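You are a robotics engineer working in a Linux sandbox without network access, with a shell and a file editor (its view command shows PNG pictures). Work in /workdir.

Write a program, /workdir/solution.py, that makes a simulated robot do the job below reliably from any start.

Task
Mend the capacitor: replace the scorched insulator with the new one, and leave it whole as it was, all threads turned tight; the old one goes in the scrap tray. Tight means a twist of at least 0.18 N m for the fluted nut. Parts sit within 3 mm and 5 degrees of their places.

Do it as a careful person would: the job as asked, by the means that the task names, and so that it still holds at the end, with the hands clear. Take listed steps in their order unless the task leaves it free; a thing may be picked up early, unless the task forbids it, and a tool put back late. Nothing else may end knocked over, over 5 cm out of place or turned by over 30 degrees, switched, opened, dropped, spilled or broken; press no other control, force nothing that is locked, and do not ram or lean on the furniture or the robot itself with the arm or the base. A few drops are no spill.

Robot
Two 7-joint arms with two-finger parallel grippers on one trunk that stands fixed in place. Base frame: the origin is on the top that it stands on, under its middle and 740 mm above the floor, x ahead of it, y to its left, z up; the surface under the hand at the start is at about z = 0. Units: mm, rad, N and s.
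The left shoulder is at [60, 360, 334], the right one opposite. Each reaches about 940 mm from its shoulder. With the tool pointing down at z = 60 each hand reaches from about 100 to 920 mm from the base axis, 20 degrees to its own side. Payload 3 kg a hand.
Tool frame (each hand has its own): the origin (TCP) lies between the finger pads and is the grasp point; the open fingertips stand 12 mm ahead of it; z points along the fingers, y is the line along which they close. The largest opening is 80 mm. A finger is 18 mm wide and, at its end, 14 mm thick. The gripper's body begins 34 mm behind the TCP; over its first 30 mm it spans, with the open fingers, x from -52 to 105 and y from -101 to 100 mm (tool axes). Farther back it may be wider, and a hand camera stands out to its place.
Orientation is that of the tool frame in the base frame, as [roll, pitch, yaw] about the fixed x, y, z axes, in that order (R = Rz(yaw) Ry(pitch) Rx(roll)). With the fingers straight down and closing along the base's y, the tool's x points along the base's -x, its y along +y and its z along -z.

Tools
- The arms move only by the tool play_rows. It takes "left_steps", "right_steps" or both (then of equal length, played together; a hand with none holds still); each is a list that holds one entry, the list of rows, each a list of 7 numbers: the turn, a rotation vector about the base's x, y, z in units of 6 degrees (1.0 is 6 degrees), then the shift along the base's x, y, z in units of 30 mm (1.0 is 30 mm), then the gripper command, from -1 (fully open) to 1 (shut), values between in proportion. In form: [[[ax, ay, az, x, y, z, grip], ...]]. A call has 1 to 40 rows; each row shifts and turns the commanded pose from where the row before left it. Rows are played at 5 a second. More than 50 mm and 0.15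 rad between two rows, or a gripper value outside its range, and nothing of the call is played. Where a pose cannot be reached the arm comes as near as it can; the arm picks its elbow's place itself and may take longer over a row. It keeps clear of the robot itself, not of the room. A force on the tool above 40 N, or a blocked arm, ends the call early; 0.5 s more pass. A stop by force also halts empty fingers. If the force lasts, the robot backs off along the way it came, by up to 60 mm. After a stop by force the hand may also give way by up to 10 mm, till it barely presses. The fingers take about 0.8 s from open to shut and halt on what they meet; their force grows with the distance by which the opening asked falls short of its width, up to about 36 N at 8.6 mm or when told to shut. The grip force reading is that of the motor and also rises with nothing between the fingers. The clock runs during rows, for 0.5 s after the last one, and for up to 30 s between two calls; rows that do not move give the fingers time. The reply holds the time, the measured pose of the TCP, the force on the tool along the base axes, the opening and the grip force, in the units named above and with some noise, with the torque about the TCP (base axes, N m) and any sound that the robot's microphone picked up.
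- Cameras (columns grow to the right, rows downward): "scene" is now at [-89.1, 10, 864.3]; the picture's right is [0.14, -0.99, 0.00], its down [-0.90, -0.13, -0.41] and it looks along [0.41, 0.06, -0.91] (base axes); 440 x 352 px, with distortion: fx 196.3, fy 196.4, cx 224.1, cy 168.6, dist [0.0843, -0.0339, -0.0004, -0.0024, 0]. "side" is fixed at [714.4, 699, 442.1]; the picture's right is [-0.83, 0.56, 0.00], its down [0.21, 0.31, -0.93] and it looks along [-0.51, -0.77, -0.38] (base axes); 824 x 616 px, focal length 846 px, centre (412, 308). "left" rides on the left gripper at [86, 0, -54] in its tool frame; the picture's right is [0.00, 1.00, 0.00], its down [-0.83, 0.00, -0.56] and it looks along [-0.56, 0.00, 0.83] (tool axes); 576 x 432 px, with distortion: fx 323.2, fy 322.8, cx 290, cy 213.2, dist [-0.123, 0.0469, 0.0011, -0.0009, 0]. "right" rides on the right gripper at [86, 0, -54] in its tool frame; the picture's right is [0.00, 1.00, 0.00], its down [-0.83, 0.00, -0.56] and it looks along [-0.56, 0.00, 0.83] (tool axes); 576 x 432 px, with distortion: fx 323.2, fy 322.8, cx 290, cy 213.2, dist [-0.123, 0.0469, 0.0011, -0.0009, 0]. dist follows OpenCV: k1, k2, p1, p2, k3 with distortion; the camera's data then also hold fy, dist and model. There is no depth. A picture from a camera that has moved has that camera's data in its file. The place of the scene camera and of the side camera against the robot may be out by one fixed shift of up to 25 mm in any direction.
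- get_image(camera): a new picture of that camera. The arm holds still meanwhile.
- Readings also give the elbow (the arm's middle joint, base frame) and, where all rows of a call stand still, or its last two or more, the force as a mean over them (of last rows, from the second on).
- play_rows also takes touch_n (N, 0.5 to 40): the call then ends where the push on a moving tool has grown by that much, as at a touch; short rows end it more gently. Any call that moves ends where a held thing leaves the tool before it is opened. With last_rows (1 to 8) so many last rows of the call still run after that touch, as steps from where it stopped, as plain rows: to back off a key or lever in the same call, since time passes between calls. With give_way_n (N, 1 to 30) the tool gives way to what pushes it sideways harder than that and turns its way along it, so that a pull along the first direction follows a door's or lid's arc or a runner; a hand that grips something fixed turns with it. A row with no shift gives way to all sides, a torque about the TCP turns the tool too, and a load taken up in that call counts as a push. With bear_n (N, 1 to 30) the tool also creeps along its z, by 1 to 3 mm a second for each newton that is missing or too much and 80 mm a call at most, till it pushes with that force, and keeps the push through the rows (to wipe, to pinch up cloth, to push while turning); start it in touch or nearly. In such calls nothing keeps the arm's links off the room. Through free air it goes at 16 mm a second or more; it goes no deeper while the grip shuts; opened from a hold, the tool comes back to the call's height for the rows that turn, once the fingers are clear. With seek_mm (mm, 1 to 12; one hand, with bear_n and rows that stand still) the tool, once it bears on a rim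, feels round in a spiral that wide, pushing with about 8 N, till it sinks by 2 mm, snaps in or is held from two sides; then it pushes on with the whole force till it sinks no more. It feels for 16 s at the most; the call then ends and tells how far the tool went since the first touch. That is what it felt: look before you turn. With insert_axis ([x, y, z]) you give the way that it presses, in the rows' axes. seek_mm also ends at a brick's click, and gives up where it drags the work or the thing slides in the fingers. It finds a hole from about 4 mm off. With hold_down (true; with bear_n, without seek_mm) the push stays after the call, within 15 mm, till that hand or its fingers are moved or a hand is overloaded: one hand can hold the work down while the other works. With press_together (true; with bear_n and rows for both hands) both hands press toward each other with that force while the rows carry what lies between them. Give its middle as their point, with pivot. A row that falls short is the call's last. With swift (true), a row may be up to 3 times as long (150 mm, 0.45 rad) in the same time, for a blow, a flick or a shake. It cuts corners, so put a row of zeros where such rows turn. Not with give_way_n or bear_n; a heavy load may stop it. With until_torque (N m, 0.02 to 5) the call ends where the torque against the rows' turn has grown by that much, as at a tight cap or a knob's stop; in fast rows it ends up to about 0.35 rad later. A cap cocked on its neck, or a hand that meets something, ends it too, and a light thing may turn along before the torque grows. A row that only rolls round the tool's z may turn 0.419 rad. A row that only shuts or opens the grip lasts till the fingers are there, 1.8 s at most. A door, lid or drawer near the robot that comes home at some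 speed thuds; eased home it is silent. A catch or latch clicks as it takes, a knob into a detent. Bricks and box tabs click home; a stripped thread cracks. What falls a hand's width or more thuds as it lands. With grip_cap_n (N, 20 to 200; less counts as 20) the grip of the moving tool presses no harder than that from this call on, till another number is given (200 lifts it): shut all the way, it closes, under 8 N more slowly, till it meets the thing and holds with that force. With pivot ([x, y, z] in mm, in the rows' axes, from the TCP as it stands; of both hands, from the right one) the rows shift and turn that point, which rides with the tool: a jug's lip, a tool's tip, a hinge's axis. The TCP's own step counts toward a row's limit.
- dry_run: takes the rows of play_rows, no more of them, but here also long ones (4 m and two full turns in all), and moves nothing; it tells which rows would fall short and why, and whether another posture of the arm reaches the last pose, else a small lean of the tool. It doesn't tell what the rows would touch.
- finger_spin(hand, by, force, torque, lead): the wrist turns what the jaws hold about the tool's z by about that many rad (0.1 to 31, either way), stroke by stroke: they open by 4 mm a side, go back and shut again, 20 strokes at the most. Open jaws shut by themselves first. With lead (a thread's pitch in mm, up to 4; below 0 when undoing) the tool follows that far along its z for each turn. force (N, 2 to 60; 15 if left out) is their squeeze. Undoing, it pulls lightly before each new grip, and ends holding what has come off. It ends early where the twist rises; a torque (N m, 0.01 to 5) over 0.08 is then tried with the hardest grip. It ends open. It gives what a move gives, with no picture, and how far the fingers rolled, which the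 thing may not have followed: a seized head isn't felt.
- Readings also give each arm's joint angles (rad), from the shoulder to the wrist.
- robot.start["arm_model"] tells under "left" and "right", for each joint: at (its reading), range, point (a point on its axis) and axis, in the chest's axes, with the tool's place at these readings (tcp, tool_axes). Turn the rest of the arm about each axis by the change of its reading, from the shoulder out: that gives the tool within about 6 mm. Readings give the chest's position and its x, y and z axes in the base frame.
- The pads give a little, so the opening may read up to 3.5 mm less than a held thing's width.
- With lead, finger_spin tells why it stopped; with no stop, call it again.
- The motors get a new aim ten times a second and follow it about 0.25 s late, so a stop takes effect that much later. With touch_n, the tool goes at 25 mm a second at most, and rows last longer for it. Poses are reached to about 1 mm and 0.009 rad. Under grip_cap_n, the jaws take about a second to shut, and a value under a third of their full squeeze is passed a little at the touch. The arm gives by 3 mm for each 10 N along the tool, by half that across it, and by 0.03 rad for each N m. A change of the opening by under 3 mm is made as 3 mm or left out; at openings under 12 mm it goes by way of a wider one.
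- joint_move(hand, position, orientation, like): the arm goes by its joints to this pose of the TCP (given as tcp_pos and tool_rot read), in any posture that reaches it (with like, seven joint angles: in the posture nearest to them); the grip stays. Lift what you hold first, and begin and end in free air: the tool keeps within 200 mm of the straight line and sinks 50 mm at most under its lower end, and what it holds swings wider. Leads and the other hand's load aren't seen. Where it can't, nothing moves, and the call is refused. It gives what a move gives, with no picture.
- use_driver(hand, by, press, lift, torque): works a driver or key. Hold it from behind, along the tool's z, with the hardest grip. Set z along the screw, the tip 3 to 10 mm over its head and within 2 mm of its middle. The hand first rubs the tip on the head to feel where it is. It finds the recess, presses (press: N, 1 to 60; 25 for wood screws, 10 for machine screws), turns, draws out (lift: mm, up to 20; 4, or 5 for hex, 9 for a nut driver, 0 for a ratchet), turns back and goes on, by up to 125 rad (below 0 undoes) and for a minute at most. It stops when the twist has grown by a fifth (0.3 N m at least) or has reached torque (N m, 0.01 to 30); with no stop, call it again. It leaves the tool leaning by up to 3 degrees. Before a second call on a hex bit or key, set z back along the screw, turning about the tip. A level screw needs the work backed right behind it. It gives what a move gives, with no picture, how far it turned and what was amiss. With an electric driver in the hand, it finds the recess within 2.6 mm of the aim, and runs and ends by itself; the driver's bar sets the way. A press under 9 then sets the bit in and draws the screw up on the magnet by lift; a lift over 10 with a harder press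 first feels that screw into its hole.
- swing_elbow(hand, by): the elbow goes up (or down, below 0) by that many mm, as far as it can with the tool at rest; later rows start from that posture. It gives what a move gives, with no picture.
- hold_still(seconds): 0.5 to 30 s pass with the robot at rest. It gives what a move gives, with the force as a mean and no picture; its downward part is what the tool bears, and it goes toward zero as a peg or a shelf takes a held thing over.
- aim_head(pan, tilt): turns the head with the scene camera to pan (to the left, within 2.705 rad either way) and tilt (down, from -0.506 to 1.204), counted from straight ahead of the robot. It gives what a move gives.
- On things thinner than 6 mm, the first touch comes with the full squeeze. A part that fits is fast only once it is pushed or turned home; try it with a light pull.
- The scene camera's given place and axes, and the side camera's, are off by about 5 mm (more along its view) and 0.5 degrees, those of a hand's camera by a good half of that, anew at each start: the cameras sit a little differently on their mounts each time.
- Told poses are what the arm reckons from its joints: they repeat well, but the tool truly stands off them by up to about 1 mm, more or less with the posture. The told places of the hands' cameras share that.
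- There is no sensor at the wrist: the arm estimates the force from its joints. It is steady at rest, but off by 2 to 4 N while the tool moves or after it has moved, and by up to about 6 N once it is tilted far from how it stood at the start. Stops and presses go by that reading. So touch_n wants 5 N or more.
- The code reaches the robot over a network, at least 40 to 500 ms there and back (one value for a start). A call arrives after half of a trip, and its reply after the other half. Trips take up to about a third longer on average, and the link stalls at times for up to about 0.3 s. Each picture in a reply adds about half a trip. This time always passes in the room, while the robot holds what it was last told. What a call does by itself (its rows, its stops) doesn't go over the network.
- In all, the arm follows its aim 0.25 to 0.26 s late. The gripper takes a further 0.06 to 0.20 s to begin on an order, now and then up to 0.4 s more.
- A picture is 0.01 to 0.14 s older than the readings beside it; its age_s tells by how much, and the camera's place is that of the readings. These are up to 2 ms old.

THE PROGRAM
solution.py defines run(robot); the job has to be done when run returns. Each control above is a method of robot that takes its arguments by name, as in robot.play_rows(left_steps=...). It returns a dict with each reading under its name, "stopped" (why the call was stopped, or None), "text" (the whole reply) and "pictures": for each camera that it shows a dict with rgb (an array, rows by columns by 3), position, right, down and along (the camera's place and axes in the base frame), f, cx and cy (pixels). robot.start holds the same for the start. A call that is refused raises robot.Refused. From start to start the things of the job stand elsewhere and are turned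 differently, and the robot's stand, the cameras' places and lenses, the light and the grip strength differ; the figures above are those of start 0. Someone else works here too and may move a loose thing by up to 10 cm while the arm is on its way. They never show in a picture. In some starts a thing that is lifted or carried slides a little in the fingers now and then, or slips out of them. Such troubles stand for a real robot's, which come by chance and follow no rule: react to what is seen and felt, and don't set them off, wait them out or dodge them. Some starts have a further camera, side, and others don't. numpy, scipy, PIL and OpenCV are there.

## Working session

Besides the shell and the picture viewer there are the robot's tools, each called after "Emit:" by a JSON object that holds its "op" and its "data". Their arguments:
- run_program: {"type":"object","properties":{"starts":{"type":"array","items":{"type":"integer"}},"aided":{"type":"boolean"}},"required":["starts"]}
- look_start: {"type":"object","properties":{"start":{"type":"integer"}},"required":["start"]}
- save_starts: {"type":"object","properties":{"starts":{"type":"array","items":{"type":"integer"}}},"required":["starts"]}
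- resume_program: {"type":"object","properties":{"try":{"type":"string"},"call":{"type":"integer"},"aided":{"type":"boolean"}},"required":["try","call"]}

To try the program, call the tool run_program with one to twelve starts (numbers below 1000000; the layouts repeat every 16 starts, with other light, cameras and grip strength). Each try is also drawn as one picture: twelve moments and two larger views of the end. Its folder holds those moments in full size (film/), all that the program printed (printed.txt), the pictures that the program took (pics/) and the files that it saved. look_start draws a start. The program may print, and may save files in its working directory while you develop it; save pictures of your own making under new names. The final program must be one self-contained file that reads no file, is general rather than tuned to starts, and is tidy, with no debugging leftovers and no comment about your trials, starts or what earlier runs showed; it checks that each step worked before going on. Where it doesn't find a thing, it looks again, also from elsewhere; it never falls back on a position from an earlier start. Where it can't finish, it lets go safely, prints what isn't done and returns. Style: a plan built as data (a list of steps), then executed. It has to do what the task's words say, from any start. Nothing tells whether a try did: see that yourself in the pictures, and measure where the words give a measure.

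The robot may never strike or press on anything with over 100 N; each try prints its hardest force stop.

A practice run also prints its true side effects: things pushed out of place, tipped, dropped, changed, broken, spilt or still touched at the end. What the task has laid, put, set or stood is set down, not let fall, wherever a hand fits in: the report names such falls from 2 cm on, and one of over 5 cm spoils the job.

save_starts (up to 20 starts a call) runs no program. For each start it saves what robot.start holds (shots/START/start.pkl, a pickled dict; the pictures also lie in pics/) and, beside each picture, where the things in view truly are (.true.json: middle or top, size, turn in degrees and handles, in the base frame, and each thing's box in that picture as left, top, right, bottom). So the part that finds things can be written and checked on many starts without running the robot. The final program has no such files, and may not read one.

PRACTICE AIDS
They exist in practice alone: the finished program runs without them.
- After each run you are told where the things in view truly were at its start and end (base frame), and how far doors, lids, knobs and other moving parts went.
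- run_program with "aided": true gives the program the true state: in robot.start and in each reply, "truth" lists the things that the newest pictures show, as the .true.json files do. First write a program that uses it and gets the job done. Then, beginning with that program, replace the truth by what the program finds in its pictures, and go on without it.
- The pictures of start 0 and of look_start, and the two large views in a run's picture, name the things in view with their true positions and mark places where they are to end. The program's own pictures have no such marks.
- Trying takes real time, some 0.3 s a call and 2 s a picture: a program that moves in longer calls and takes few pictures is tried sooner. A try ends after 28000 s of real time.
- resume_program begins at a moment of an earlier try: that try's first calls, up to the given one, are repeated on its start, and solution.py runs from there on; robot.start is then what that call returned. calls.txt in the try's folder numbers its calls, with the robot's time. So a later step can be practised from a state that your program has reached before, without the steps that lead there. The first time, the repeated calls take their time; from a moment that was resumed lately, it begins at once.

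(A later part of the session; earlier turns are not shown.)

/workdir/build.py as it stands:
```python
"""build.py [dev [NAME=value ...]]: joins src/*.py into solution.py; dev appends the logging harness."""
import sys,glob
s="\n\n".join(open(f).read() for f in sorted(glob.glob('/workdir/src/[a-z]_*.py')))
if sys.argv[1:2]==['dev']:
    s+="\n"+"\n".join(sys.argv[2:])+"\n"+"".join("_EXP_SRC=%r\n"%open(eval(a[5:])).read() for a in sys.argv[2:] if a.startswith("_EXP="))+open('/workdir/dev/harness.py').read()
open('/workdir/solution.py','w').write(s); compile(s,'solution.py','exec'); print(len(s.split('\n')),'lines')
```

```bash
cd /workdir; cat src/e_job.py; cat dev/harness.py
```

```text
# ---------------------------------------------------------------- the steps

class Job(Handling):
    """The steps of the plan. Each can be begun again after a setback, from whatever state that left."""

    home = None   # where the capacitor stood, if it had to be shifted

    def get_ready(self):
        """Raise both hands and park the left one."""
        for self.arm in (self.right, self.left):
            self.arm.follow(at_height(self.arm.goal, max(self.arm.goal[2], 380)))
        self.use(self.right)

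    def workable(self, chassis, margin):
        """Whether the right hand can do all its work on a capacitor at this pose."""
        places = wound_ways(chassis + 60 * UP, math.pi)
        able = self.right.reaches(places, margin)
        if able.any():
            able &= self.floor(self.right, places, hand_underside(80), 12, [self.capacitor]) < 60
        return able.any() and all(any(np.ptp(run[:, 3]) > 1.0 for run in self.sweeps(nut, chassis, margin))
                                  for nut in self.things.values() if nut.kind is NUT)

    def shift_capacitor(self, pose):
        """Lift the whole capacitor just off the table by its post, and set it down at the pose."""
        arm, capacitor = self.arm, self.capacitor
        self.approach(capacitor)
        arm.shut_on(capacitor)
        arm.take_up(capacitor)
        start, goal = arm.goal, arm.places_for(pose)
        goal[2:] = start[2], start[3] + wrap(goal[3] - start[3], math.pi)
        arm.play(paced([start, start + 10 * UP, goal + 10 * UP], 3, 0.02))
        arm.play(paced([arm.goal, goal], 1.5, 1))
        arm.let_go()
        self.rise(arm.goal[2] + 70)
        if not self.sight(capacitor, arm.look()):
            raise Setback("the capacitor is not where it was set down")

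    def make_room(self, capacitor):
        """Shift the capacitor a little, if it stands too near the robot for the hand."""
        if not self.workable(capacitor.pose, 2):
            own = np.isfinite(relief(capacitor.pose, CHASSIS, CHASSIS.solids, 25))
            free = (self.bare | own) & np.isinf(self.heights(15, [capacitor]))
            shifts = sorted(lattice(ticks(-130, 130, 10), ticks(-130, 130, 10)), key=np.linalg.norm)
            for pose in (capacitor.pose + [*shift, 0, 0] for shift in shifts):
                if cell_values(free, spread_out(pose, footprint(CHASSIS, 4))).all() and self.workable(pose, 14):
                    break
            else:
                raise Setback("there is no room to work on the capacitor")
            if self.home is None:
                self.home = capacitor.pose
            self.shift_capacitor(pose)
            if not self.workable(capacitor.pose, 2):
                raise Setback("the capacitor still stands too near the robot")
        ways = wound_ways(capacitor.pose + 60 * UP, math.pi)
        ways = ways[self.right.reaches(ways, 2)]
        capacitor.pose[3] = ways[np.abs(ways[:, 3] - self.right.azimuth(capacitor.pose) - 0.8).argmin(), 3]

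    def keep_room_for(self, *parts):
        """Choose a berth on the table for each of the parts that will need one, in this order."""
        for part in parts:
            if part.mounted or not (self.grasps(part, self.right)[1] < 45).any():
                poses, costs = self.berths(part)
                if not len(poses) and part.mounted:
                    self.survey()
                    raise Setback(f"there is no room for the {part.name} on the table")
                part.berth = poses[costs.argmin()] if len(poses) else None

    def take_off(self, part):
        """Take the part off the capacitor and lay it aside."""
        if part.mounted and part.kind is NUT:
            self.unscrew(part)
        elif part.mounted:
            self.pick(part)
        elif not self.arm.load:
            self.hunt(part)
            if part.pose[2] < 2:
                return
            self.pick(part)
        self.check_hold(self.arm.look())
        self.lay_aside(part)

    def scrap(self, part):
        """Take the part off the capacitor and lay it in the scrap tray."""
        arm = self.right
        self.fetch(part)
        self.sight_past_load(self.tray)
        poses, slides = slid_along(wound_ways(at_height(self.tray.pose, TRAY_FLOOR), math.pi), 20)
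        places = arm.places_for(poses)
        costs = slides + 30 * ~arm.reaches(places, 12)
        costs[self.floor(arm, places, arm.underside(), 8, [self.tray]) > places[:, 2]] = np.inf
        if not self.set_down(self.choose(places, costs, "get into the scrap tray"), gap=7):
            raise Setback(f"the {part.name} met something on its way into the tray")
        self.rise(130)
        if not (self.recognise(part, [arm.look()]) and self.in_tray(part)):
            raise Setback(f"the {part.name} is not to be seen in the tray")

    def in_tray(self, part):
        corners = seen_from(self.tray.pose, spread_out(part.pose, footprint(part.kind)))
        return (np.abs(corners) < [TRAY.length / 2, TRAY.width / 2]).all()

    def put_on(self, part):
        """Put the part on the studs."""
        arm, is_nut = self.right, part.kind is NUT
        if not part.mounted:
            self.fetch(part)
            height = self.lower_onto_studs(part)
            if not -3 < height < (THREAD_LENGTH + 5 if is_nut else 4):
                raise Setback(f"the {part.name} came to rest {height:.1f} mm above its seat")
            arm.let_go()
            part.mounted, part.lift, part.berth = True, min(height, THREAD_LENGTH + 1) if is_nut else 0.0, None
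        if not is_nut:
            self.rise(150)
            view = arm.look()
            if not self.sight(self.capacitor, view):
                raise Setback("the capacitor has moved")
            if not self.in_place(part, view):
                part.mounted = False
                raise Setback(f"the {part.name} is not to be seen on its seat")

    def screw_tight(self, nut):
        """Run the nut down and turn it till the twist rises, give it a firm turn more, and try the twist again."""
        arm, firm = self.right, False
        self.approach(nut)
        low, high = self.stroke_range(nut)
        self.run_down(nut, low, high)
        for torque in (0.3,) * 7 + (0.25,) * 3 + (0.21,) * 3:
            self.reach_round(nut, high)
            rolled = arm.spin(min(high - low, 2.0), torque)
            self.measure_lift(nut)
            tight = rolled is not None and nut.lift < 0.9
            if tight and firm and rolled < 0.4:
                nut.lift = 0.0
                return
            firm = tight
            if firm:
                self.stroke(nut, high, high - 0.4)
                arm.set_jaws(NUT.grip.opening)
        raise Setback(f"the {nut.name} did not come tight")

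    def put_back(self, capacitor):
        """Set the capacitor where it stood, if it was shifted."""
        if self.home is not None:
            self.shift_capacitor(self.home)
            if np.linalg.norm((capacitor.pose - self.home)[:2]) > 15:
                raise Setback("the capacitor is not back where it stood")

    def inspect(self, capacitor):
        """See that every part sits in its place."""
        view = self.look_at(capacitor.pose[:2], 170, capacitor.pose[3], ahead=35)
        if not self.sight(capacitor, view):
            raise Setback("the capacitor has moved")
        astray = [part.name for part in self.mounted() if not self.in_place(part, view)]
        if astray:
            raise Setback("not seen in its place: " + ", ".join(astray))

    def withdraw(self):
        self.rise(330)

    def recover(self):
        """After a setback: open empty fingers, and come up out of the things."""
        arm = self.arm
        if arm.load is self.capacitor:
            arm.feel(CHASSIS.grip.height, pace=1.5, force=25)
            arm.let_go()
        if not arm.load and arm.opening < 20:
            arm.set_jaws(min(arm.width + 14, 80.0) if arm.width > 5 else 38.0)
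        self.rise(self.route(arm.goal)[0, 2])

    def put_down(self):
        """Lay the load aside; where there is no room for that, set it on whatever is under the hand."""
        if self.arm.load:
            try:
                self.lay_aside(self.arm.load)
            finally:
                if self.arm.load:
                    self.arm.touch_down(-self.arm.hold[2])
                    self.arm.let_go()

    def give_up(self):
        """Put down what is held, and leave the hands clear."""
        for ending in (self.recover, self.put_down, self.withdraw):
            try:
                ending()
            except (Setback, self.robot.Refused) as trouble:
                print(f"While letting go: {trouble}")


PLAN = [
    (Job.get_ready,),
    (Job.survey, "leaflet", "capacitor"),
    (Job.calibrate, "capacitor"),
    (Job.survey, "leaflet", "capacitor", "scrap tray", "new insulator"),
    (Job.make_room, "capacitor"),
    (Job.keep_room_for, "terminal plate", "clamp bridge", "new insulator", "first nut", "second nut"),
    (Job.take_off, "first nut"),
    (Job.take_off, "second nut"),
    (Job.take_off, "clamp bridge"),
    (Job.take_off, "terminal plate"),
    (Job.scrap, "scorched insulator"),
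    (Job.put_on, "new insulator"),
    (Job.put_on, "terminal plate"),
    (Job.put_on, "clamp bridge"),
    (Job.put_on, "first nut"),
    (Job.screw_tight, "first nut"),
    (Job.put_on, "second nut"),
    (Job.screw_tight, "second nut"),
    (Job.put_back, "capacitor"),
    (Job.inspect, "capacitor"),
    (Job.withdraw,),
]
GOES = 6


def title(step):
    return " ".join([step[0].__name__.replace("_", " "), ", ".join(step[1:])]).strip()


def carry_out(job, step):
    """Have up to GOES goes at a step. Returns whether it worked."""
    action, *names = step
    for go in range(GOES):
        try:
            if go:
                job.recover()
            action(job, *(job.things[name] for name in names))
            return True
        except (Setback, job.robot.Refused) as trouble:
            print(f"{title(step)}: {trouble}")
    return False


def run(robot):
    job = Job(robot)
    for number, step in enumerate(PLAN):
        if not carry_out(job, step):
            job.give_up()
            print("Not done: " + "; ".join(title(left) for left in PLAN[number:]))
            return
    print("The capacitor is mended and the scorched insulator lies in the scrap tray.")


# ================================================================ DEV HARNESS (never in the final build)
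import pickle as _pk, time as _tm, traceback as _tb, os as _os, glob as _gl
_REPLAY = globals().get("_REPLAY")      # (folder, number of calls)
_STOP = globals().get("_STOP")
_EXP = globals().get("_EXP")            # file that takes over when the replay ends
class _Takeover(BaseException): pass
_real_run = run
_L = []
_state = dict(clock=0.0, depth=0, truth={}, n=0, log=None, pics=0)

def _log(*a):
    line = "%4d %6.1f %s%s" % (_state["n"], _state["clock"], " " * _state["depth"], " ".join(str(x) for x in a))
    _state["log"].write(line + "\n"); _state["log"].flush()

def _r(x, d=1):
    if isinstance(x, Thing): return x.name
    if isinstance(x, View): return "view"
    if isinstance(x, Arm): return x.side
    if isinstance(x, np.ndarray):
        if x.ndim > 1 or x.size > 12: return "arr%s" % (x.shape,)
        return "[" + " ".join(("%.1f" if i < 3 else "%.3f") % v for i, v in enumerate(x)) + "]"
    if isinstance(x, (float, np.floating)): return "%.2f" % x
    if isinstance(x, (list, tuple)): return "(" + ",".join(_r(v) for v in x[:5]) + ")"
    return str(x)

class _Spy:
    def __init__(s, robot, old=None):
        s._r, s._old, s.Refused = robot, old or [], robot.Refused
        s.start = s._old[0] if s._old else robot.start
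        s._f = open("calls.pkl", "wb"); s._dump(s.start); s._old = s._old[1:]
    def _dump(s, x):
        _pk.dump(x, s._f); s._f.flush()
    def __getattr__(s, name):
        def call(**k):
            if s._old:
                nm, kk, r = s._old.pop(0)
                if nm != name: raise RuntimeError("replay diverged: %s / %s" % (nm, name))
                if name == "play_rows":
                    key = [q for q in k if q.endswith("_steps")][0]
                    a, b = np.array(k[key]), np.array(kk.get(key, [[[0]]]))
                    if a.shape != b.shape or np.abs(a - b).max() > 0.02: _log("REPLAY DIFFERS", a.shape, b.shape)
                if isinstance(r, dict):
                    r = dict(r); r["pictures"] = {c: dict(p, rgb=cv2.imdecode(p["rgb"], 1)) for c, p in r.get("pictures", {}).items()}
            else:
                if _EXP and not _state.get("taken"): _state["taken"] = 1; raise _Takeover
                try: r = getattr(s._r, name)(**k)
                except s._r.Refused as e: r = str(e)
            _state["n"] += 1
            if isinstance(r, str):
                s._dump((name, k, r)); _log("REFUSED", name, r); raise s.Refused(r)
            s._dump((name, k, dict(r, pictures={c: dict(p, rgb=cv2.imencode(".png", p["rgb"])[1]) for c, p in (r.get("pictures") or {}).items()})))
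            _state["clock"] = r.get("clock", _state["clock"])
            if name == "get_image":
                _state["truth"] = r.get("truth") or []; _log("PIC", k["camera"]); _watch()
            if name == "dry_run" and "fall short" in r["text"]: _log("dry:", r["text"].replace("\n", " / ")[:230])
            if name in ("finger_spin", "joint_move") or r.get("stopped") and "as much as" not in r["text"]:
                _log(name.upper(), {q: v for q, v in k.items() if "steps" not in q}, [l for l in r["text"].split("\n") if not l.startswith(("left_", "right_", "chest", "head", "clock"))], r.get("right_tcp_pos"), r.get("right_width"), r.get("right_joint angles"))
            elif name == "play_rows":
                odd = [l for l in r["text"].split("\n") if not l.startswith(("left_", "right_", "chest", "head", "clock", "stops so far", "right joints", "left joints")) and "as much as" not in l]
                if odd: _log("NOTE", odd)
            return r
        return call

def _watch():
    """Log true changes of things that the program doesn't expect."""
    seen, job = _state.setdefault("seen", {}), _state.get("job")
    for t in _state["truth"]:
        if "centre" not in t or t["name"] in ("stand-off", "lower plate"): continue
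        c = np.array(t["centre"], float)
        mine = [q for q in job.things.values() if _TRUE.get(q.name, q.name) == t["name"]]
        known = [job.arm.load_pose() if q is job.arm.load else job.pose_of(q) for q in mine if (job.capacitor.pose if q.mounted else q.pose) is not None]
        off = min([np.linalg.norm(k[:2] - c[:2]) for k in known], default=None)
        old = seen.setdefault(t["name"], [])
        new = bool(old) and min(np.linalg.norm(c - o) for o in old[-4:]) > 8
        if (new and (off is None or off > 12)) or ((t.get("tilt") or 0) > 8 and new): _log("UNEXPECTED", t["name"], t["centre"], "yaw", t.get("yaw"), "tilt", t.get("tilt"), "was", old[-1])
        if new or not old: old.append(c)

_TRUE = {"capacitor": "capacitor chassis", "first nut": "fluted nut", "second nut": "fluted nut"}
def _truth(thing, near):
    c = [t for t in _state["truth"] if t["name"] == _TRUE.get(thing.name, thing.name) and "centre" in t]
    if not c or near is None: return ""
    t = min(c, key=lambda t: np.linalg.norm(np.array(t["centre"][:2]) - near[:2]))
    return "TRUE d=%s dz=%.0f dyaw=%.0f tilt=%s" % (np.round(near[:2] - t["centre"][:2], 1), near[2] + thing.kind.height / 2 - t["centre"][2], math.degrees(wrap(near[3] - math.radians(t["yaw"]), math.pi)) if thing.kind.period else 0, t.get("tilt"))

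def _trace(cls, name, after=None, enter=True):
    f = getattr(cls, name)
    def g(self, *a, **k):
        head = "%s(%s)" % (name, ",".join([_r(x) for x in a] + ["%s=%s" % (q, _r(v)) for q, v in k.items()]))
        if enter: _log(head); _state["depth"] += 1
        try: r = f(self, *a, **k)
        except Setback as e:
            if not hasattr(e, "seen"): e.seen = 1; _log("SETBACK", e)
            raise
        finally: _state["depth"] -= enter
        if after: _log("" if enter else head, "->", _r(r), after(self, *a))
        return r
    g.__name__ = name
    setattr(cls, name, g)

_fit0, _spot0 = fit, spot
def fit(views, solids, to_camera, start, spread, spans=(6, 3, 2, 2)):
    r = _fit0(views, solids, to_camera, start, spread, spans)
    if len(spans) > 1: _L.append(r)
    return r
def _best():
    r = sorted(_L, key=lambda f: -f[0]); _L.clear()
    keep = []
    for s, x in r:
        if all(np.linalg.norm(x[:3] - y[:3]) > 1.5 for _, y in keep): keep.append((s, x))
    return " ".join("%.2f%s" % (s, _r(x)) for s, x in keep[:2])

for _n in "survey hunt approach lift_off fetch lay_aside set_down sight_past_load unscrew use recover shift_capacitor run_down".split():
    _trace(Job, _n)
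_trace(Job, "calibrate", lambda s, t: _best() + " " + "cam " + _r(s.arm.mount[:3, 3]) + _truth(t, t.pose))
_trace(Job, "recognise", lambda s, t, *a: _best() + " " + _truth(t, t.pose), False)
_trace(Job, "check_hold", lambda s, *a: _best() + " hold " + _r(s.arm.hold) + " " + _truth(s.arm.load, s.arm.load_pose()), False)
_trace(Job, "in_place", lambda s, t, *a: _best() + " seat " + _r(s.seat_of(t)) + _truth(t, s.seat_of(t)), False)
_trace(Job, "measure_lift", lambda s, t: _best() + " lift %.2f " % t.lift + _truth(t, s.pose_of(t)), False)
_trace(Job, "lower_onto_studs", lambda s, t: "")
_trace(Job, "stroke_range", lambda s, t: "", False)
_trace(Job, "stroke", lambda s, t, *a: "z %.1f w %.1f e %s F %s" % (s.arm.place[2], s.arm.width, _r(s.arm.place - s.arm.goal), s.arm.reading[s.arm.side + "_ft_force"]), False)
_trace(Job, "travel", lambda s, *a: "at %s q %s" % (_r(s.arm.place), np.round(s.arm.reading[s.arm.side + "_joint angles"], 2).tolist()), False)
_trace(Arm, "feel", lambda s, *a: "at %s F %s" % (_r(s.place), s.reading[s.side + "_ft_force"]), False)
_trace(Arm, "touch_down", lambda s, *a: "", False)
_trace(Arm, "seek", lambda s, *a: "at %s" % _r(s.place), False)
_trace(Job, "keep_room_for", lambda s, *a: " ".join(_r(p.berth) for p in a), False)
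_trace(Arm, "settle", lambda s, *a: "e %s trim %s" % (_r(s.place - s.goal), _r(s.trim)), False)
_trace(Arm, "take_up", lambda s, *a: "hold %s w %.1f f %s" % (_r(s.hold), s.width, s.reading[s.side + "_finger_force"]), False)
PLAN = [(getattr(Job, st[0].__name__), *st[1:]) for st in PLAN]

_carry0 = carry_out
def carry_out(job, step):
    _state["depth"] = 0; _log("=====", title(step), "real %.0f cpu %.0f" % (_tm.time() - _state["t0"], _tm.process_time()))
    _state["job"] = job
    if _STOP and title(step) == _STOP: raise SystemExit
    return _carry0(job, step)

def _load_calls(folder, n=10 ** 9):
    out = []
    with open(folder + "/calls.pkl", "rb") as f:
        try:
            while len(out) <= n: out.append(_pk.load(f))
        except EOFError: pass
    return out

def run(robot):
    _state["log"], _state["t0"] = open("log.txt", "w"), _tm.time()
    try:
        try: _real_run(_Spy(robot, _load_calls(*_REPLAY) if _REPLAY else None))
        except _Takeover:
            _state["depth"] = 0; exec(_EXP_SRC, dict(globals(), job=_state["job"]))
    except SystemExit:
        print("stopped early")
    except Exception:
        _log(_tb.format_exc()); print(_tb.format_exc()[-900:])
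    _log("END real %.0f" % (_tm.time() - _state["t0"]))
    print("calls", _state["n"], "clock %.0f" % _state["clock"], "real %.0f" % (_tm.time() - _state["t0"]))
```

```bash
cd /workdir; python3 build.py dev; cat dev/lg.sh; df -h /workdir | tail -1; du -sh runs
```

```text
1765 lines
#!/bin/bash
# lg.sh run from to [width]
grep -v "joints allow a turn\| PIC " /workdir/runs/$1/log.txt | awk -v a=$2 -v b=$3 '$1>=a && $1<=b' | cut -c1-${4:-190}
/dev/vda        252G  2.0G   80G   3% /
483M	runs
```

Emit:
{"op": "run_program", "data": {"starts": [3,4,7,8,9,15], "aided": true}}

```text
start 3: the program ran to its end; ended at 893 s after 664 calls; force stops 0; side effects: none; picture: runs/018_start3/film.png
truly, at the start (base frame, mm): capacitor chassis middle [182.0, 147.0, 46.0], turned -83.0 degrees; stand-off middle [176.0, 196.0, 28.0], turned -83.0 degrees; stand-off middle [188.0, 97.0, 28.0], turned -83.0 degrees; new insulator middle [192.0, -78.0, 25.0], turned -68.0 degrees; terminal plate middle [182.0, 147.0, 72.0], turned -83.0 degrees; clamp bridge middle [182.0, 147.0, 64.0], turned -83.0 degrees; fluted nut middle [176.0, 196.0, 76.0], turned -83.0 degrees; fluted nut middle [188.0, 97.0, 76.0], turned -83.0 degrees; scorched insulator middle [182.0, 147.0, 50.0], turned -83.0 degrees; scrap top [366.0, -123.0, 4.0], turned -87.0 degrees; leaflet middle [466.0, 253.0, 133.0], turned -80.0 degrees; scrap tray middle [366.0, -123.0, 18.0], turned -87.0 degrees; spares carton middle [650.0, 650.0, 85.0], turned -93.0 degrees; plate rest middle [240.0, 400.0, 11.0], turned -90.0 degrees
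truly, at the end (base frame, mm): capacitor chassis middle [181.0, 146.0, 46.0], turned -83.0 degrees; stand-off middle [175.0, 196.0, 28.0], turned -83.0 degrees; stand-off middle [188.0, 97.0, 28.0], turned -83.0 degrees; new insulator middle [192.0, -78.0, 25.0], turned -68.0 degrees; terminal plate middle [182.0, 146.0, 72.0], turned -83.0 degrees; clamp bridge middle [181.0, 147.0, 64.0], turned -83.0 degrees; fluted nut middle [297.0, 292.0, 7.0], turned -76.0 degrees; fluted nut middle [56.0, 112.0, 7.0], turned -180.0 degrees; scorched insulator middle [182.0, 146.0, 51.0], turned -83.0 degrees; scrap top [366.0, -123.0, 4.0], turned -87.0 degrees; leaflet middle [466.0, 253.0, 133.0], turned -80.0 degrees
survey leaflet, capacitor, scrap tray, new insulator: not found: scrap tray
take off clamp bridge: the clamp bridge slipped out of the fingers
take off clamp bridge: not found: clamp bridge
take off clamp bridge: not found: clamp bridge
take off clamp bridge: the right hand has no way to grip the clamp bridge
take off clamp bridge: the right hand has no way to look from
take off clamp bridge: the right hand has no way to look from
Not done: take off clamp bridge; take off terminal plate; scrap scorched insulator; put on new insulator; put on terminal plate; put on clamp bridge; put on first nut; screw tight first nut; put on second nut; screw tight second nut; put back capacitor; inspect capacitor; withdraw
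calls 664 clock 885 real 1959

start 4: the program ran to its end; ended at 966 s after 583 calls; force stops 1, the hardest at 40 N; side effects: none; picture: runs/018_start4/film.png
truly, at the start (base frame, mm): capacitor chassis middle [276.0, 180.0, 46.0], turned -72.0 degrees; stand-off middle [260.0, 228.0, 28.0], turned -72.0 degrees; stand-off middle [291.0, 133.0, 28.0], turned -72.0 degrees; new insulator middle [243.0, -64.0, 25.0], turned -107.0 degrees; terminal plate middle [276.0, 180.0, 72.0], turned -72.0 degrees; clamp bridge middle [276.0, 180.0, 64.0], turned -72.0 degrees; fluted nut middle [260.0, 228.0, 76.0], turned -72.0 degrees; fluted nut middle [291.0, 133.0, 76.0], turned -72.0 degrees; scorched insulator middle [276.0, 180.0, 50.0], turned -72.0 degrees; scrap top [430.0, -145.0, 4.0], turned -82.0 degrees; leaflet middle [545.0, 242.0, 133.0], turned -79.0 degrees; scrap tray middle [430.0, -145.0, 18.0], turned -82.0 degrees; spares carton middle [650.0, 650.0, 85.0], turned -93.0 degrees; plate rest middle [240.0, 400.0, 11.0], turned -90.0 degrees; insulator rest middle [243.0, -64.0, 11.0], turned -107.0 degrees
truly, at the end (base frame, mm): capacitor chassis middle [276.0, 179.0, 46.0], turned -72.0 degrees; stand-off middle [261.0, 227.0, 28.0], turned -73.0 degrees; stand-off middle [291.0, 132.0, 28.0], turned -73.0 degrees; lower plate middle [275.0, 179.0, 45.0], turned -73.0 degrees; new insulator middle [276.0, 180.0, 50.0], turned 107.0 degrees; terminal plate middle [276.0, 180.0, 72.0], turned -72.0 degrees; clamp bridge middle [276.0, 180.0, 64.0], turned -72.0 degrees; fluted nut middle [260.0, 227.0, 76.0], turned -107.0 degrees; fluted nut middle [291.0, 132.0, 76.0], turned -1.0 degrees; scorched insulator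 middle [429.0, -146.0, 7.0], turned -82.0 degrees; scrap top [429.0, -146.0, 4.0], turned -83.0 degrees; leaflet middle [545.0, 242.0, 133.0], turned -79.0 degrees; insulator rest middle [243.0, -64.0, 11.0], turned -107.0 degrees; plate rest middle [240.0, 400.0, 11.0], turned -90.0 degrees
The capacitor is mended and the scorched insulator lies in the scrap tray.
calls 583 clock 966 real 1667

start 7: the program ran to its end; ended at 1 s after 7 calls; force stops 0; side effects: none; picture: runs/018_start7/film.png
truly, at the start (base frame, mm): capacitor chassis middle [173.0, 149.0, 46.0], turned -78.0 degrees; stand-off middle [162.0, 198.0, 28.0], turned -78.0 degrees; stand-off middle [183.0, 100.0, 28.0], turned -78.0 degrees; lower plate middle [173.0, 149.0, 45.0], turned -78.0 degrees; new insulator middle [344.0, -193.0, 25.0], turned -62.0 degrees; terminal plate middle [173.0, 149.0, 72.0], turned -78.0 degrees; clamp bridge middle [173.0, 149.0, 64.0], turned -78.0 degrees; fluted nut middle [162.0, 198.0, 76.0], turned -78.0 degrees; fluted nut middle [183.0, 100.0, 76.0], turned -78.0 degrees; scorched insulator middle [173.0, 149.0, 50.0], turned -78.0 degrees; scrap top [359.0, 50.0, 4.0], turned -86.0 degrees; leaflet middle [574.0, 105.0, 133.0], turned -95.0 degrees; spares carton middle [650.0, 600.0, 85.0], turned -93.0 degrees; scrap tray middle [359.0, 50.0, 18.0], turned -86.0 degrees; insulator rest middle [344.0, -193.0, 11.0], turned -62.0 degrees; plate rest middle [240.0, 350.0, 11.0], turned -90.0 degrees
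truly, at the end (base frame, mm): capacitor chassis middle [173.0, 149.0, 46.0], turned -78.0 degrees; stand-off middle [162.0, 198.0, 28.0], turned -78.0 degrees; stand-off middle [183.0, 100.0, 28.0], turned -78.0 degrees; lower plate middle [173.0, 149.0, 45.0], turned -78.0 degrees; new insulator middle [344.0, -193.0, 25.0], turned -62.0 degrees; terminal plate middle [173.0, 149.0, 72.0], turned -78.0 degrees; clamp bridge middle [173.0, 149.0, 64.0], turned -78.0 degrees; fluted nut middle [162.0, 198.0, 76.0], turned -78.0 degrees; fluted nut middle [183.0, 100.0, 76.0], turned -78.0 degrees; scorched insulator middle [173.0, 149.0, 50.0], turned -78.0 degrees; scrap top [359.0, 50.0, 4.0], turned -86.0 degrees; leaflet middle [574.0, 105.0, 133.0], turned -95.0 degrees; spares carton middle [650.0, 600.0, 85.0], turned -93.0 degrees; scrap tray middle [359.0, 50.0, 18.0], turned -86.0 degrees; insulator rest middle [344.0, -193.0, 11.0], turned -62.0 degrees; plate rest middle [240.0, 350.0, 11.0], turned -90.0 degrees
get ready: -1.0025 is not a number from -1 to 1
get ready: -1.0025 is not a number from -1 to 1
get ready: -1.0025 is not a number from -1 to 1
get ready: -1.0025 is not a number from -1 to 1
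get ready: -1.0025 is not a number from -1 to 1
get ready: -1.0025 is not a number from -1 to 1
While letting go: -1.0025 is not a number from -1 to 1
Not done: get ready; survey leaflet, capacitor; calibrate capacitor; survey leaflet, capacitor, scrap tray, new insulator; make room capacitor; keep room for terminal plate, clamp bridge, new insulator, first nut, second nut; take off first nut; take off second nut; take off clamp bridge; take off terminal plate; scrap scorched insulator; put on new insulator; put on terminal plate; put on clamp bridge; put on first nut; screw tight first nut; put on second nut; screw tight second nut; put back capacitor; inspect capacitor; withdraw
calls 7 clock 0 real 0

start 8: the program ran to its end; ended at 40 s after 18 calls; force stops 0; side effects: none; picture: runs/018_start8/film.png
truly, at the start (base frame, mm): capacitor chassis middle [283.0, 87.0, 46.0], turned -67.0 degrees; stand-off middle [264.0, 133.0, 28.0], turned -67.0 degrees; stand-off middle [302.0, 41.0, 28.0], turned -67.0 degrees; new insulator middle [110.0, -142.0, 25.0], turned -111.0 degrees; terminal plate middle [283.0, 87.0, 72.0], turned -67.0 degrees; clamp bridge middle [283.0, 87.0, 64.0], turned -67.0 degrees; fluted nut middle [264.0, 133.0, 76.0], turned -67.0 degrees; fluted nut middle [302.0, 41.0, 76.0], turned -67.0 degrees; scorched insulator middle [283.0, 87.0, 50.0], turned -67.0 degrees; scrap top [397.0, -231.0, 4.0], turned -109.0 degrees; leaflet middle [531.0, 149.0, 133.0], turned -91.0 degrees; scrap tray middle [397.0, -231.0, 18.0], turned -109.0 degrees; plate rest middle [240.0, 300.0, 11.0], turned -90.0 degrees; spares carton middle [650.0, 550.0, 85.0], turned -93.0 degrees
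truly, at the end (base frame, mm): capacitor chassis middle [283.0, 87.0, 46.0], turned -67.0 degrees; stand-off middle [264.0, 133.0, 28.0], turned -67.0 degrees; stand-off middle [302.0, 41.0, 28.0], turned -67.0 degrees; new insulator middle [110.0, -142.0, 25.0], turned -111.0 degrees; terminal plate middle [283.0, 87.0, 72.0], turned -67.0 degrees; clamp bridge middle [283.0, 87.0, 64.0], turned -67.0 degrees; fluted nut middle [264.0, 133.0, 76.0], turned -67.0 degrees; fluted nut middle [302.0, 41.0, 76.0], turned -67.0 degrees; scorched insulator middle [283.0, 87.0, 50.0], turned -67.0 degrees; scrap top [397.0, -231.0, 4.0], turned -109.0 degrees; leaflet middle [531.0, 149.0, 133.0], turned -91.0 degrees; plate rest middle [240.0, 300.0, 11.0], turned -90.0 degrees
calibrate capacitor: the right hand has no way to look from
calibrate capacitor: the right hand has no way to look from
calibrate capacitor: the right hand has no way to look from
calibrate capacitor: the right hand has no way to look from
calibrate capacitor: the right hand has no way to look from
calibrate capacitor: the right hand has no way to look from
Not done: calibrate capacitor; survey leaflet, capacitor, scrap tray, new insulator; make room capacitor; keep room for terminal plate, clamp bridge, new insulator, first nut, second nut; take off first nut; take off second nut; take off clamp bridge; take off terminal plate; scrap scorched insulator; put on new insulator; put on terminal plate; put on clamp bridge; put on first nut; screw tight first nut; put on second nut; screw tight second nut; put back capacitor; inspect capacitor; withdraw
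calls 18 clock 39 real 37

start 9: the program ran to its end; ended at 1509 s after 972 calls; force stops 0; side effects: none; picture: runs/018_start9/film.png
truly, at the start (base frame, mm): capacitor chassis middle [148.0, 126.0, 46.0], turned -75.0 degrees; stand-off middle [136.0, 175.0, 28.0], turned -75.0 degrees; stand-off middle [161.0, 78.0, 28.0], turned -75.0 degrees; new insulator middle [251.0, -116.0, 25.0], turned -92.0 degrees; terminal plate middle [148.0, 126.0, 72.0], turned -75.0 degrees; clamp bridge middle [148.0, 126.0, 64.0], turned -75.0 degrees; fluted nut middle [136.0, 175.0, 76.0], turned -75.0 degrees; fluted nut middle [161.0, 78.0, 76.0], turned -75.0 degrees; scorched insulator middle [148.0, 126.0, 50.0], turned -75.0 degrees; scrap top [396.0, -150.0, 4.0], turned -105.0 degrees; leaflet middle [551.0, 228.0, 133.0], turned -92.0 degrees; scrap tray middle [396.0, -150.0, 18.0], turned -105.0 degrees; insulator rest middle [251.0, -116.0, 11.0], turned -92.0 degrees; plate rest middle [240.0, 400.0, 11.0], turned -90.0 degrees
truly, at the end (base frame, mm): capacitor chassis middle [151.0, 126.0, 46.0], turned -76.0 degrees; stand-off middle [139.0, 175.0, 28.0], turned -76.0 degrees; stand-off middle [163.0, 78.0, 28.0], turned -76.0 degrees; new insulator middle [151.0, 126.0, 50.0], turned -76.0 degrees; terminal plate middle [151.0, 127.0, 72.0], turned -76.0 degrees; clamp bridge middle [152.0, 126.0, 64.0], turned -76.0 degrees; fluted nut middle [139.0, 175.0, 76.0], turned 122.0 degrees; fluted nut middle [163.0, 77.0, 76.0], turned -42.0 degrees; scorched insulator middle [397.0, -152.0, 7.0], turned -106.0 degrees; scrap top [397.0, -151.0, 4.0], turned -105.0 degrees; insulator rest middle [251.0, -116.0, 11.0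], turned -92.0 degrees
The capacitor is mended and the scorched insulator lies in the scrap tray.
calls 972 clock 1509 real 3047

start 15: the program ran to its end; ended at 188 s after 112 calls; force stops 0; side effects: none; picture: runs/018_start15/film.png
truly, at the start (base frame, mm): capacitor chassis middle [121.0, 203.0, 46.0], turned -158.0 degrees; stand-off middle [167.0, 222.0, 28.0], turned -158.0 degrees; stand-off middle [75.0, 184.0, 28.0], turned -158.0 degrees; new insulator middle [174.0, -77.0, 25.0], turned -79.0 degrees; terminal plate middle [121.0, 203.0, 72.0], turned -158.0 degrees; clamp bridge middle [121.0, 203.0, 64.0], turned -158.0 degrees; fluted nut middle [167.0, 222.0, 76.0], turned -158.0 degrees; fluted nut middle [75.0, 184.0, 76.0], turned -158.0 degrees; scorched insulator middle [121.0, 203.0, 50.0], turned -158.0 degrees; scrap top [325.0, -104.0, 4.0], turned -103.0 degrees; leaflet middle [511.0, 267.0, 133.0], turned -87.0 degrees; spares carton middle [600.0, 700.0, 85.0], turned -93.0 degrees; plate rest middle [190.0, 450.0, 11.0], turned -90.0 degrees; scrap tray middle [325.0, -104.0, 18.0], turned -103.0 degrees
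truly, at the end (base frame, mm): capacitor chassis middle [121.0, 203.0, 46.0], turned -158.0 degrees; stand-off middle [167.0, 222.0, 28.0], turned -158.0 degrees; stand-off middle [75.0, 184.0, 28.0], turned -158.0 degrees; new insulator middle [174.0, -77.0, 25.0], turned -79.0 degrees; terminal plate middle [121.0, 203.0, 72.0], turned -158.0 degrees; clamp bridge middle [121.0, 203.0, 64.0], turned -158.0 degrees; fluted nut middle [167.0, 222.0, 76.0], turned -158.0 degrees; fluted nut middle [75.0, 184.0, 76.0], turned -158.0 degrees; scorched insulator middle [121.0, 203.0, 50.0], turned -158.0 degrees; scrap top [325.0, -104.0, 4.0], turned -103.0 degrees; insulator rest middle [174.0, -77.0, 11.0], turned -79.0 degrees; plate rest middle [190.0, 450.0, 11.0], turned -90.0 degrees
calibrate capacitor: the pictures for the camera's calibration do not agree
calibrate capacitor: too few good pictures of the capacitor to calibrate the camera
calibrate capacitor: the pictures for the camera's calibration do not agree
calibrate capacitor: the pictures for the camera's calibration do not agree
calibrate capacitor: the pictures for the camera's calibration do not agree
calibrate capacitor: the pictures for the camera's calibration do not agree
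Not done: calibrate capacitor; survey leaflet, capacitor, scrap tray, new insulator; make room capacitor; keep room for terminal plate, clamp bridge, new insulator, first nut, second nut; take off first nut; take off second nut; take off clamp bridge; take off terminal plate; scrap scorched insulator; put on new insulator; put on terminal plate; put on clamp bridge; put on first nut; screw tight first nut; put on second nut; screw tight second nut; put back capacitor; inspect capacitor; withdraw
calls 112 clock 188 real 166
```

```bash
cd /workdir; bash dev/lg.sh 018_start8 0 30 260; echo ------; bash dev/lg.sh 018_start15 0 50 230
```

```text
   0    0.0 ===== get ready real 0 cpu 0
   2    4.0 use(right)
   5   17.3  JOINT_MOVE {'hand': 'left', 'position': [-108.01057476902176, 852.1760455974555, 400.0], 'like': [-1.9, -0.223, 0.0, 2.033, 0.0, 1.244, -0.0], 'orientation': [3.141592653589793, 0.0, -1.2415926535897928]} [] [630.6, -231.6, 379.9] 79.9 [0.112, 0.0
   5   17.3  travel([-108.0 852.2 400.0 1.900]) -> None at [-107.5 852.3 400.0 1.901] q [-1.84, -0.12, -0.06, 2.04, -0.01, 1.23, 0.01]
   5   17.3 ===== survey leaflet, capacitor real 12 cpu 0
   5   17.3 survey(leaflet,capacitor)
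   8   25.0  JOINT_MOVE {'hand': 'right', 'position': [309.2130823599353, 122.11067207345383, 400.0], 'like': [1.0937829055020611, -0.07, 0.0, 1.963, 0.0, 1.232, 1.693782905502061], 'orientation': [3.141592653589793, 0.0, 2.5415926535897935]} [] [309.0, 121.9,
   8   25.0  travel([309.2 122.1 400.0 -0.600]) -> None at [309.0 121.9 399.4 -0.601] q [1.02, -0.06, 0.07, 1.96, 0.0, 1.23, 1.69]
   9   25.0  UNEXPECTED fluted nut [302.0, 41.0, 76.0] yaw -67.0 tilt 0 was [264. 133.  76.]
  11   29.1  travel([370.5 -51.0 400.0 0.100]) -> None at [370.4 -50.8 399.8 0.100] q [0.97, -0.38, -0.17, 2.29, -0.06, 1.23, 0.74]
  14   34.1  travel([322.2 -169.7 400.0 1.500]) -> None at [322.1 -169.7 400.5 1.498] q [1.16, -0.83, -0.41, 2.56, -0.3, 1.38, -0.56]
  17   39.0  travel([285.6 115.9 400.0 1.900]) -> None at [285.0 115.7 400.1 1.901] q [1.48, -0.11, -0.33, 2.01, -0.04, 1.23, -0.74]
  18   39.0  recognise(leaflet,(view,view,view,view),reach=420) -> True 0.73[532.3 145.7 2.1 -1.594] 0.66[534.8 286.1 0.8 -1.589] TRUE d=[ 1.3 -3.3] dz=2 dyaw=-0 tilt=0
  18   39.0  recognise(capacitor,(view,view,view,view),reach=420) -> True 0.62[701.0 434.7 -2.1 -0.870] 0.56[285.8 85.3 0.9 -1.180] TRUE d=[418.  347.7] dz=-2 dyaw=17 tilt=0
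  18   39.0 ===== calibrate capacitor real 37 cpu 7
  18   39.0 calibrate(capacitor)
  18   39.0  SETBACK the right hand has no way to look from
  18   39.0 recover()
  18   39.0 calibrate(capacitor)
  18   39.0  SETBACK the right hand has no way to look from
  18   39.0 recover()
  18   39.0 calibrate(capacitor)
  18   39.0  SETBACK the right hand has no way to look from
  18   39.0 recover()
  18   39.0 calibrate(capacitor)
  18   39.0  SETBACK the right hand has no way to look from
  18   39.0 recover()
  18   39.0 calibrate(capacitor)
  18   39.0  SETBACK the right hand has no way to look from
  18   39.0 recover()
  18   39.0 calibrate(capacitor)
  18   39.0  SETBACK the right hand has no way to look from
  18   39.0 recover()
  18   39.0 END real 37
------
   0    0.0 ===== get ready real 0 cpu 0
   2    3.3 use(right)
   5   13.7  JOINT_MOVE {'hand': 'left', 'position': [-108.11057476902175, 852.1760455974555, 400.0], 'like': [-1.9, -0.178, 0.0, 2.033, 0.0, 1.239, -0.0], 'orientation': [3.141592653589793, 0.0, -1.2415926535897928]} [] [484.8, 9
   5   13.7  travel([-108.1 852.2 400.0 1.900]) -> None at [-108.0 851.9 399.6 1.903] q [-1.82, -0.12, -0.08, 2.04, -0.01, 1.23, 0.01]
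   5   13.7 ===== survey leaflet, capacitor real 10 cpu 0
   5   13.7 survey(leaflet,capacitor)
   7   16.8  travel([309.2 122.1 400.0 -0.600]) -> None at [308.8 121.8 399.7 -0.601] q [0.8, -0.06, 0.29, 1.96, 0.01, 1.24, 1.68]
   8   16.8  UNEXPECTED fluted nut [75.0, 184.0, 76.0] yaw -158.0 tilt 0 was [167. 222.  76.]
  10   20.1  travel([370.5 -51.0 400.0 0.100]) -> None at [370.6 -51.1 400.2 0.097] q [0.72, -0.38, 0.06, 2.29, 0.02, 1.23, 0.67]
  13   24.2  travel([322.2 -169.7 400.0 1.500]) -> None at [321.9 -170.1 399.2 1.500] q [0.96, -0.79, -0.26, 2.57, -0.18, 1.34, -0.69]
  16   28.4  travel([285.6 115.9 400.0 1.900]) -> None at [285.0 115.6 400.1 1.897] q [1.2, -0.11, -0.07, 2.02, -0.01, 1.23, -0.76]
  17   28.4  recognise(leaflet,(view,view,view,view),reach=420) -> True 0.77[514.0 267.6 -1.1 -1.526] 0.25[27.0 -158.0 3.1 -2.727] TRUE d=[3.  0.6] dz=-2 dyaw=-0 tilt=0
  17   28.4  recognise(capacitor,(view,view,view,view),reach=420) -> True 0.80[122.3 197.9 0.3 -2.754] 0.43[135.7 162.9 -0.9 -2.753] TRUE d=[ 1.3 -5.1] dz=0 dyaw=0 tilt=0
  17   28.4 ===== calibrate capacitor real 29 cpu 6
  17   28.4 calibrate(capacitor)
  19   36.9  travel([133.6 164.7 261.0 1.900]) -> None at [133.2 164.6 260.3 1.897] q [1.31, 0.03, 0.12, 2.23, -0.01, 0.88, -0.46]
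  20   36.9  recognise(capacitor,(view)) -> True 0.76[123.2 196.5 2.0 -2.754] TRUE d=[ 2.2 -6.5] dz=2 dyaw=0 tilt=0
  22   40.6  travel([157.9 191.8 181.0 3.007]) -> None at [157.6 191.9 181.1 3.004] q [1.3, 0.24, 0.1, 2.17, -0.04, 0.73, -1.58]
  23   40.6  recognise(capacitor,(view)) -> True 0.81[128.3 202.1 2.3 -2.755] 0.30[122.0 199.3 -1.5 -2.752] TRUE d=[ 7.3 -0.9] dz=2 dyaw=0 tilt=0
  25   45.8  travel([158.7 200.8 151.0 4.507]) -> None at [159.2 200.7 151.0 4.505] q [1.14, 0.33, 0.26, 2.15, -0.13, 0.67, -3.02]
  26   45.8  recognise(capacitor,(view)) -> True 0.38[126.5 201.6 1.1 -2.761] 0.21[104.8 286.0 -0.0 -2.752] TRUE d=[ 5.5 -1.4] dz=1 dyaw=-0 tilt=0
  28   53.8  travel([107.2 172.4 181.0 0.989]) -> None at [107.5 172.0 181.4 0.989] q [1.53, 0.18, -0.05, 2.27, 0.02, 0.7, 0.48]
  29   53.8  recognise(capacitor,(view)) -> True 0.80[117.4 197.2 1.9 -2.752] 0.36[125.5 199.9 3.8 -2.751] TRUE d=[-3.6 -5.8] dz=2 dyaw=0 tilt=0
  31   57.7  travel([128.7 164.1 141.0 1.900]) -> None at [128.6 164.3 141.6 1.899] q [1.38, 0.25, 0.06, 2.3, -0.02, 0.59, -0.44]
  32   57.7  recognise(capacitor,(view)) -> True 0.84[123.0 196.6 1.9 -2.753] 0.37[117.5 196.5 -0.2 -2.742] TRUE d=[ 2.  -6.4] dz=2 dyaw=0 tilt=0
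  32   57.7  SETBACK the pictures for the camera's calibration do not agree
  32   57.7 recover()
  32   57.7 calibrate(capacitor)
  34   61.6  travel([134.3 163.5 261.0 1.900]) -> None at [134.0 163.2 261.5 1.899] q [1.34, 0.03, 0.09, 2.23, 0.0, 0.88, -0.47]
  35   61.6  recognise(capacitor,(view)) -> True 0.77[123.3 196.2 1.8 -2.754] 0.59[122.0 201.5 -0.0 -2.735 4.303 -1.449 -1.897 0.018 -0.004 0.003] TRUE d=[ 2.3 -6.8] dz=2 dyaw=0 tilt=0
  37   65.2  travel([158.0 191.5 181.0 3.007]) -> None at [157.8 191.8 181.5 3.002] q [1.31, 0.24, 0.09, 2.17, -0.04, 0.73, -1.58]
  38   65.2  recognise(capacitor,(view)) -> True 0.79[128.2 202.1 2.1 -2.755] 0.27[122.7 197.8 1.0 -2.768] TRUE d=[ 7.2 -0.9] dz=2 dyaw=0 tilt=0
  40   70.5  travel([158.6 200.9 151.0 4.507]) -> None at [158.3 201.1 152.6 4.507] q [1.14, 0.33, 0.26, 2.15, -0.14, 0.68, -3.01]
  41   70.5  recognise(capacitor,(view)) -> False 0.33[126.5 201.6 0.3 -2.758] 0.20[83.5 277.6 5.8 -2.751] TRUE d=[ 7.2 -0.9] dz=2 dyaw=0 tilt=0
  41   70.5  hunt(capacitor)
  43   73.7   travel([176.3 212.5 260.0 4.507]) -> None at [176.3 212.8 261.5 4.507] q [1.09, 0.19, 0.3, 2.02, -0.07, 0.94, -3.08]
  44   73.7   recognise(capacitor,(view),reach=200) -> True 0.87[122.9 210.4 2.1 -2.753] 0.47[126.0 202.7 1.8 -2.753] TRUE d=[1.9 7.4] dz=2 dyaw=0 tilt=0
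  46   81.8  travel([103.7 181.2 181.0 0.989]) -> None at [103.5 181.8 183.4 0.987] q [1.33, 0.2, 0.16, 2.24, -0.04, 0.71, 0.54]
  47   81.8  recognise(capacitor,(view)) -> True 0.78[117.1 197.3 2.3 -2.752] 0.33[159.2 214.3 3.7 -2.751] TRUE d=[-3.9 -5.7] dz=2 dyaw=0 tilt=0
  49   85.6  travel([128.4 164.2 141.0 1.900]) -> None at [128.6 164.9 143.4 1.899] q [1.18, 0.25, 0.26, 2.3, -0.11, 0.6, -0.38]
  50   85.6  recognise(capacitor,(view)) -> True 0.84[123.0 196.9 1.9 -2.752] 0.32[116.2 197.8 1.6 -2.752] TRUE d=[ 2.  -6.1] dz=2 dyaw=0 tilt=0
  50   85.6  SETBACK too few good pictures of the capacitor to calibrate the camera
  50   85.6 recover()
  50   85.6 calibrate(capacitor)
```

```bash
cd /workdir; grep -n "=====\|SETBACK\|UNEXPECTED\|NOTE\|REFUSED" runs/018_start3/log.txt | cut -c1-200 | head -60
```

```text
1:   0    0.0 ===== get ready real 0 cpu 0
5:   5   14.1 ===== survey leaflet, capacitor real 9 cpu 0
9:   8   17.4  UNEXPECTED fluted nut [188.0, 97.0, 76.0] yaw -83.0 tilt 0 was [176. 196.  76.]
18:  17   27.9 ===== calibrate capacitor real 29 cpu 6
36:  32   56.5 ===== survey leaflet, capacitor, scrap tray, new insulator real 54 cpu 8
50:  44   71.6  SETBACK not found: scrap tray
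65:  56   91.2 ===== make room capacitor real 94 cpu 20
66:  56   91.2 ===== keep room for terminal plate, clamp bridge, new insulator, first nut, second nut real 94 cpu 20
68:  56   91.2 ===== take off first nut real 94 cpu 20
124: 126  214.4   REFUSED joint_move it found no way there; nothing moved
130: 131  225.7 ===== take off second nut real 294 cpu 22
336: 544  719.4 ===== take off clamp bridge real 1779 cpu 24
355: 561  742.8   SETBACK the clamp bridge slipped out of the fingers
390: 595  797.7    SETBACK not found: clamp bridge
413: 617  833.5   SETBACK not found: clamp bridge
447: 648  884.6  SETBACK the right hand has no way to grip the clamp bridge
458: 656  884.6  SETBACK the right hand has no way to look from
469: 664  884.6  SETBACK the right hand has no way to look from
```

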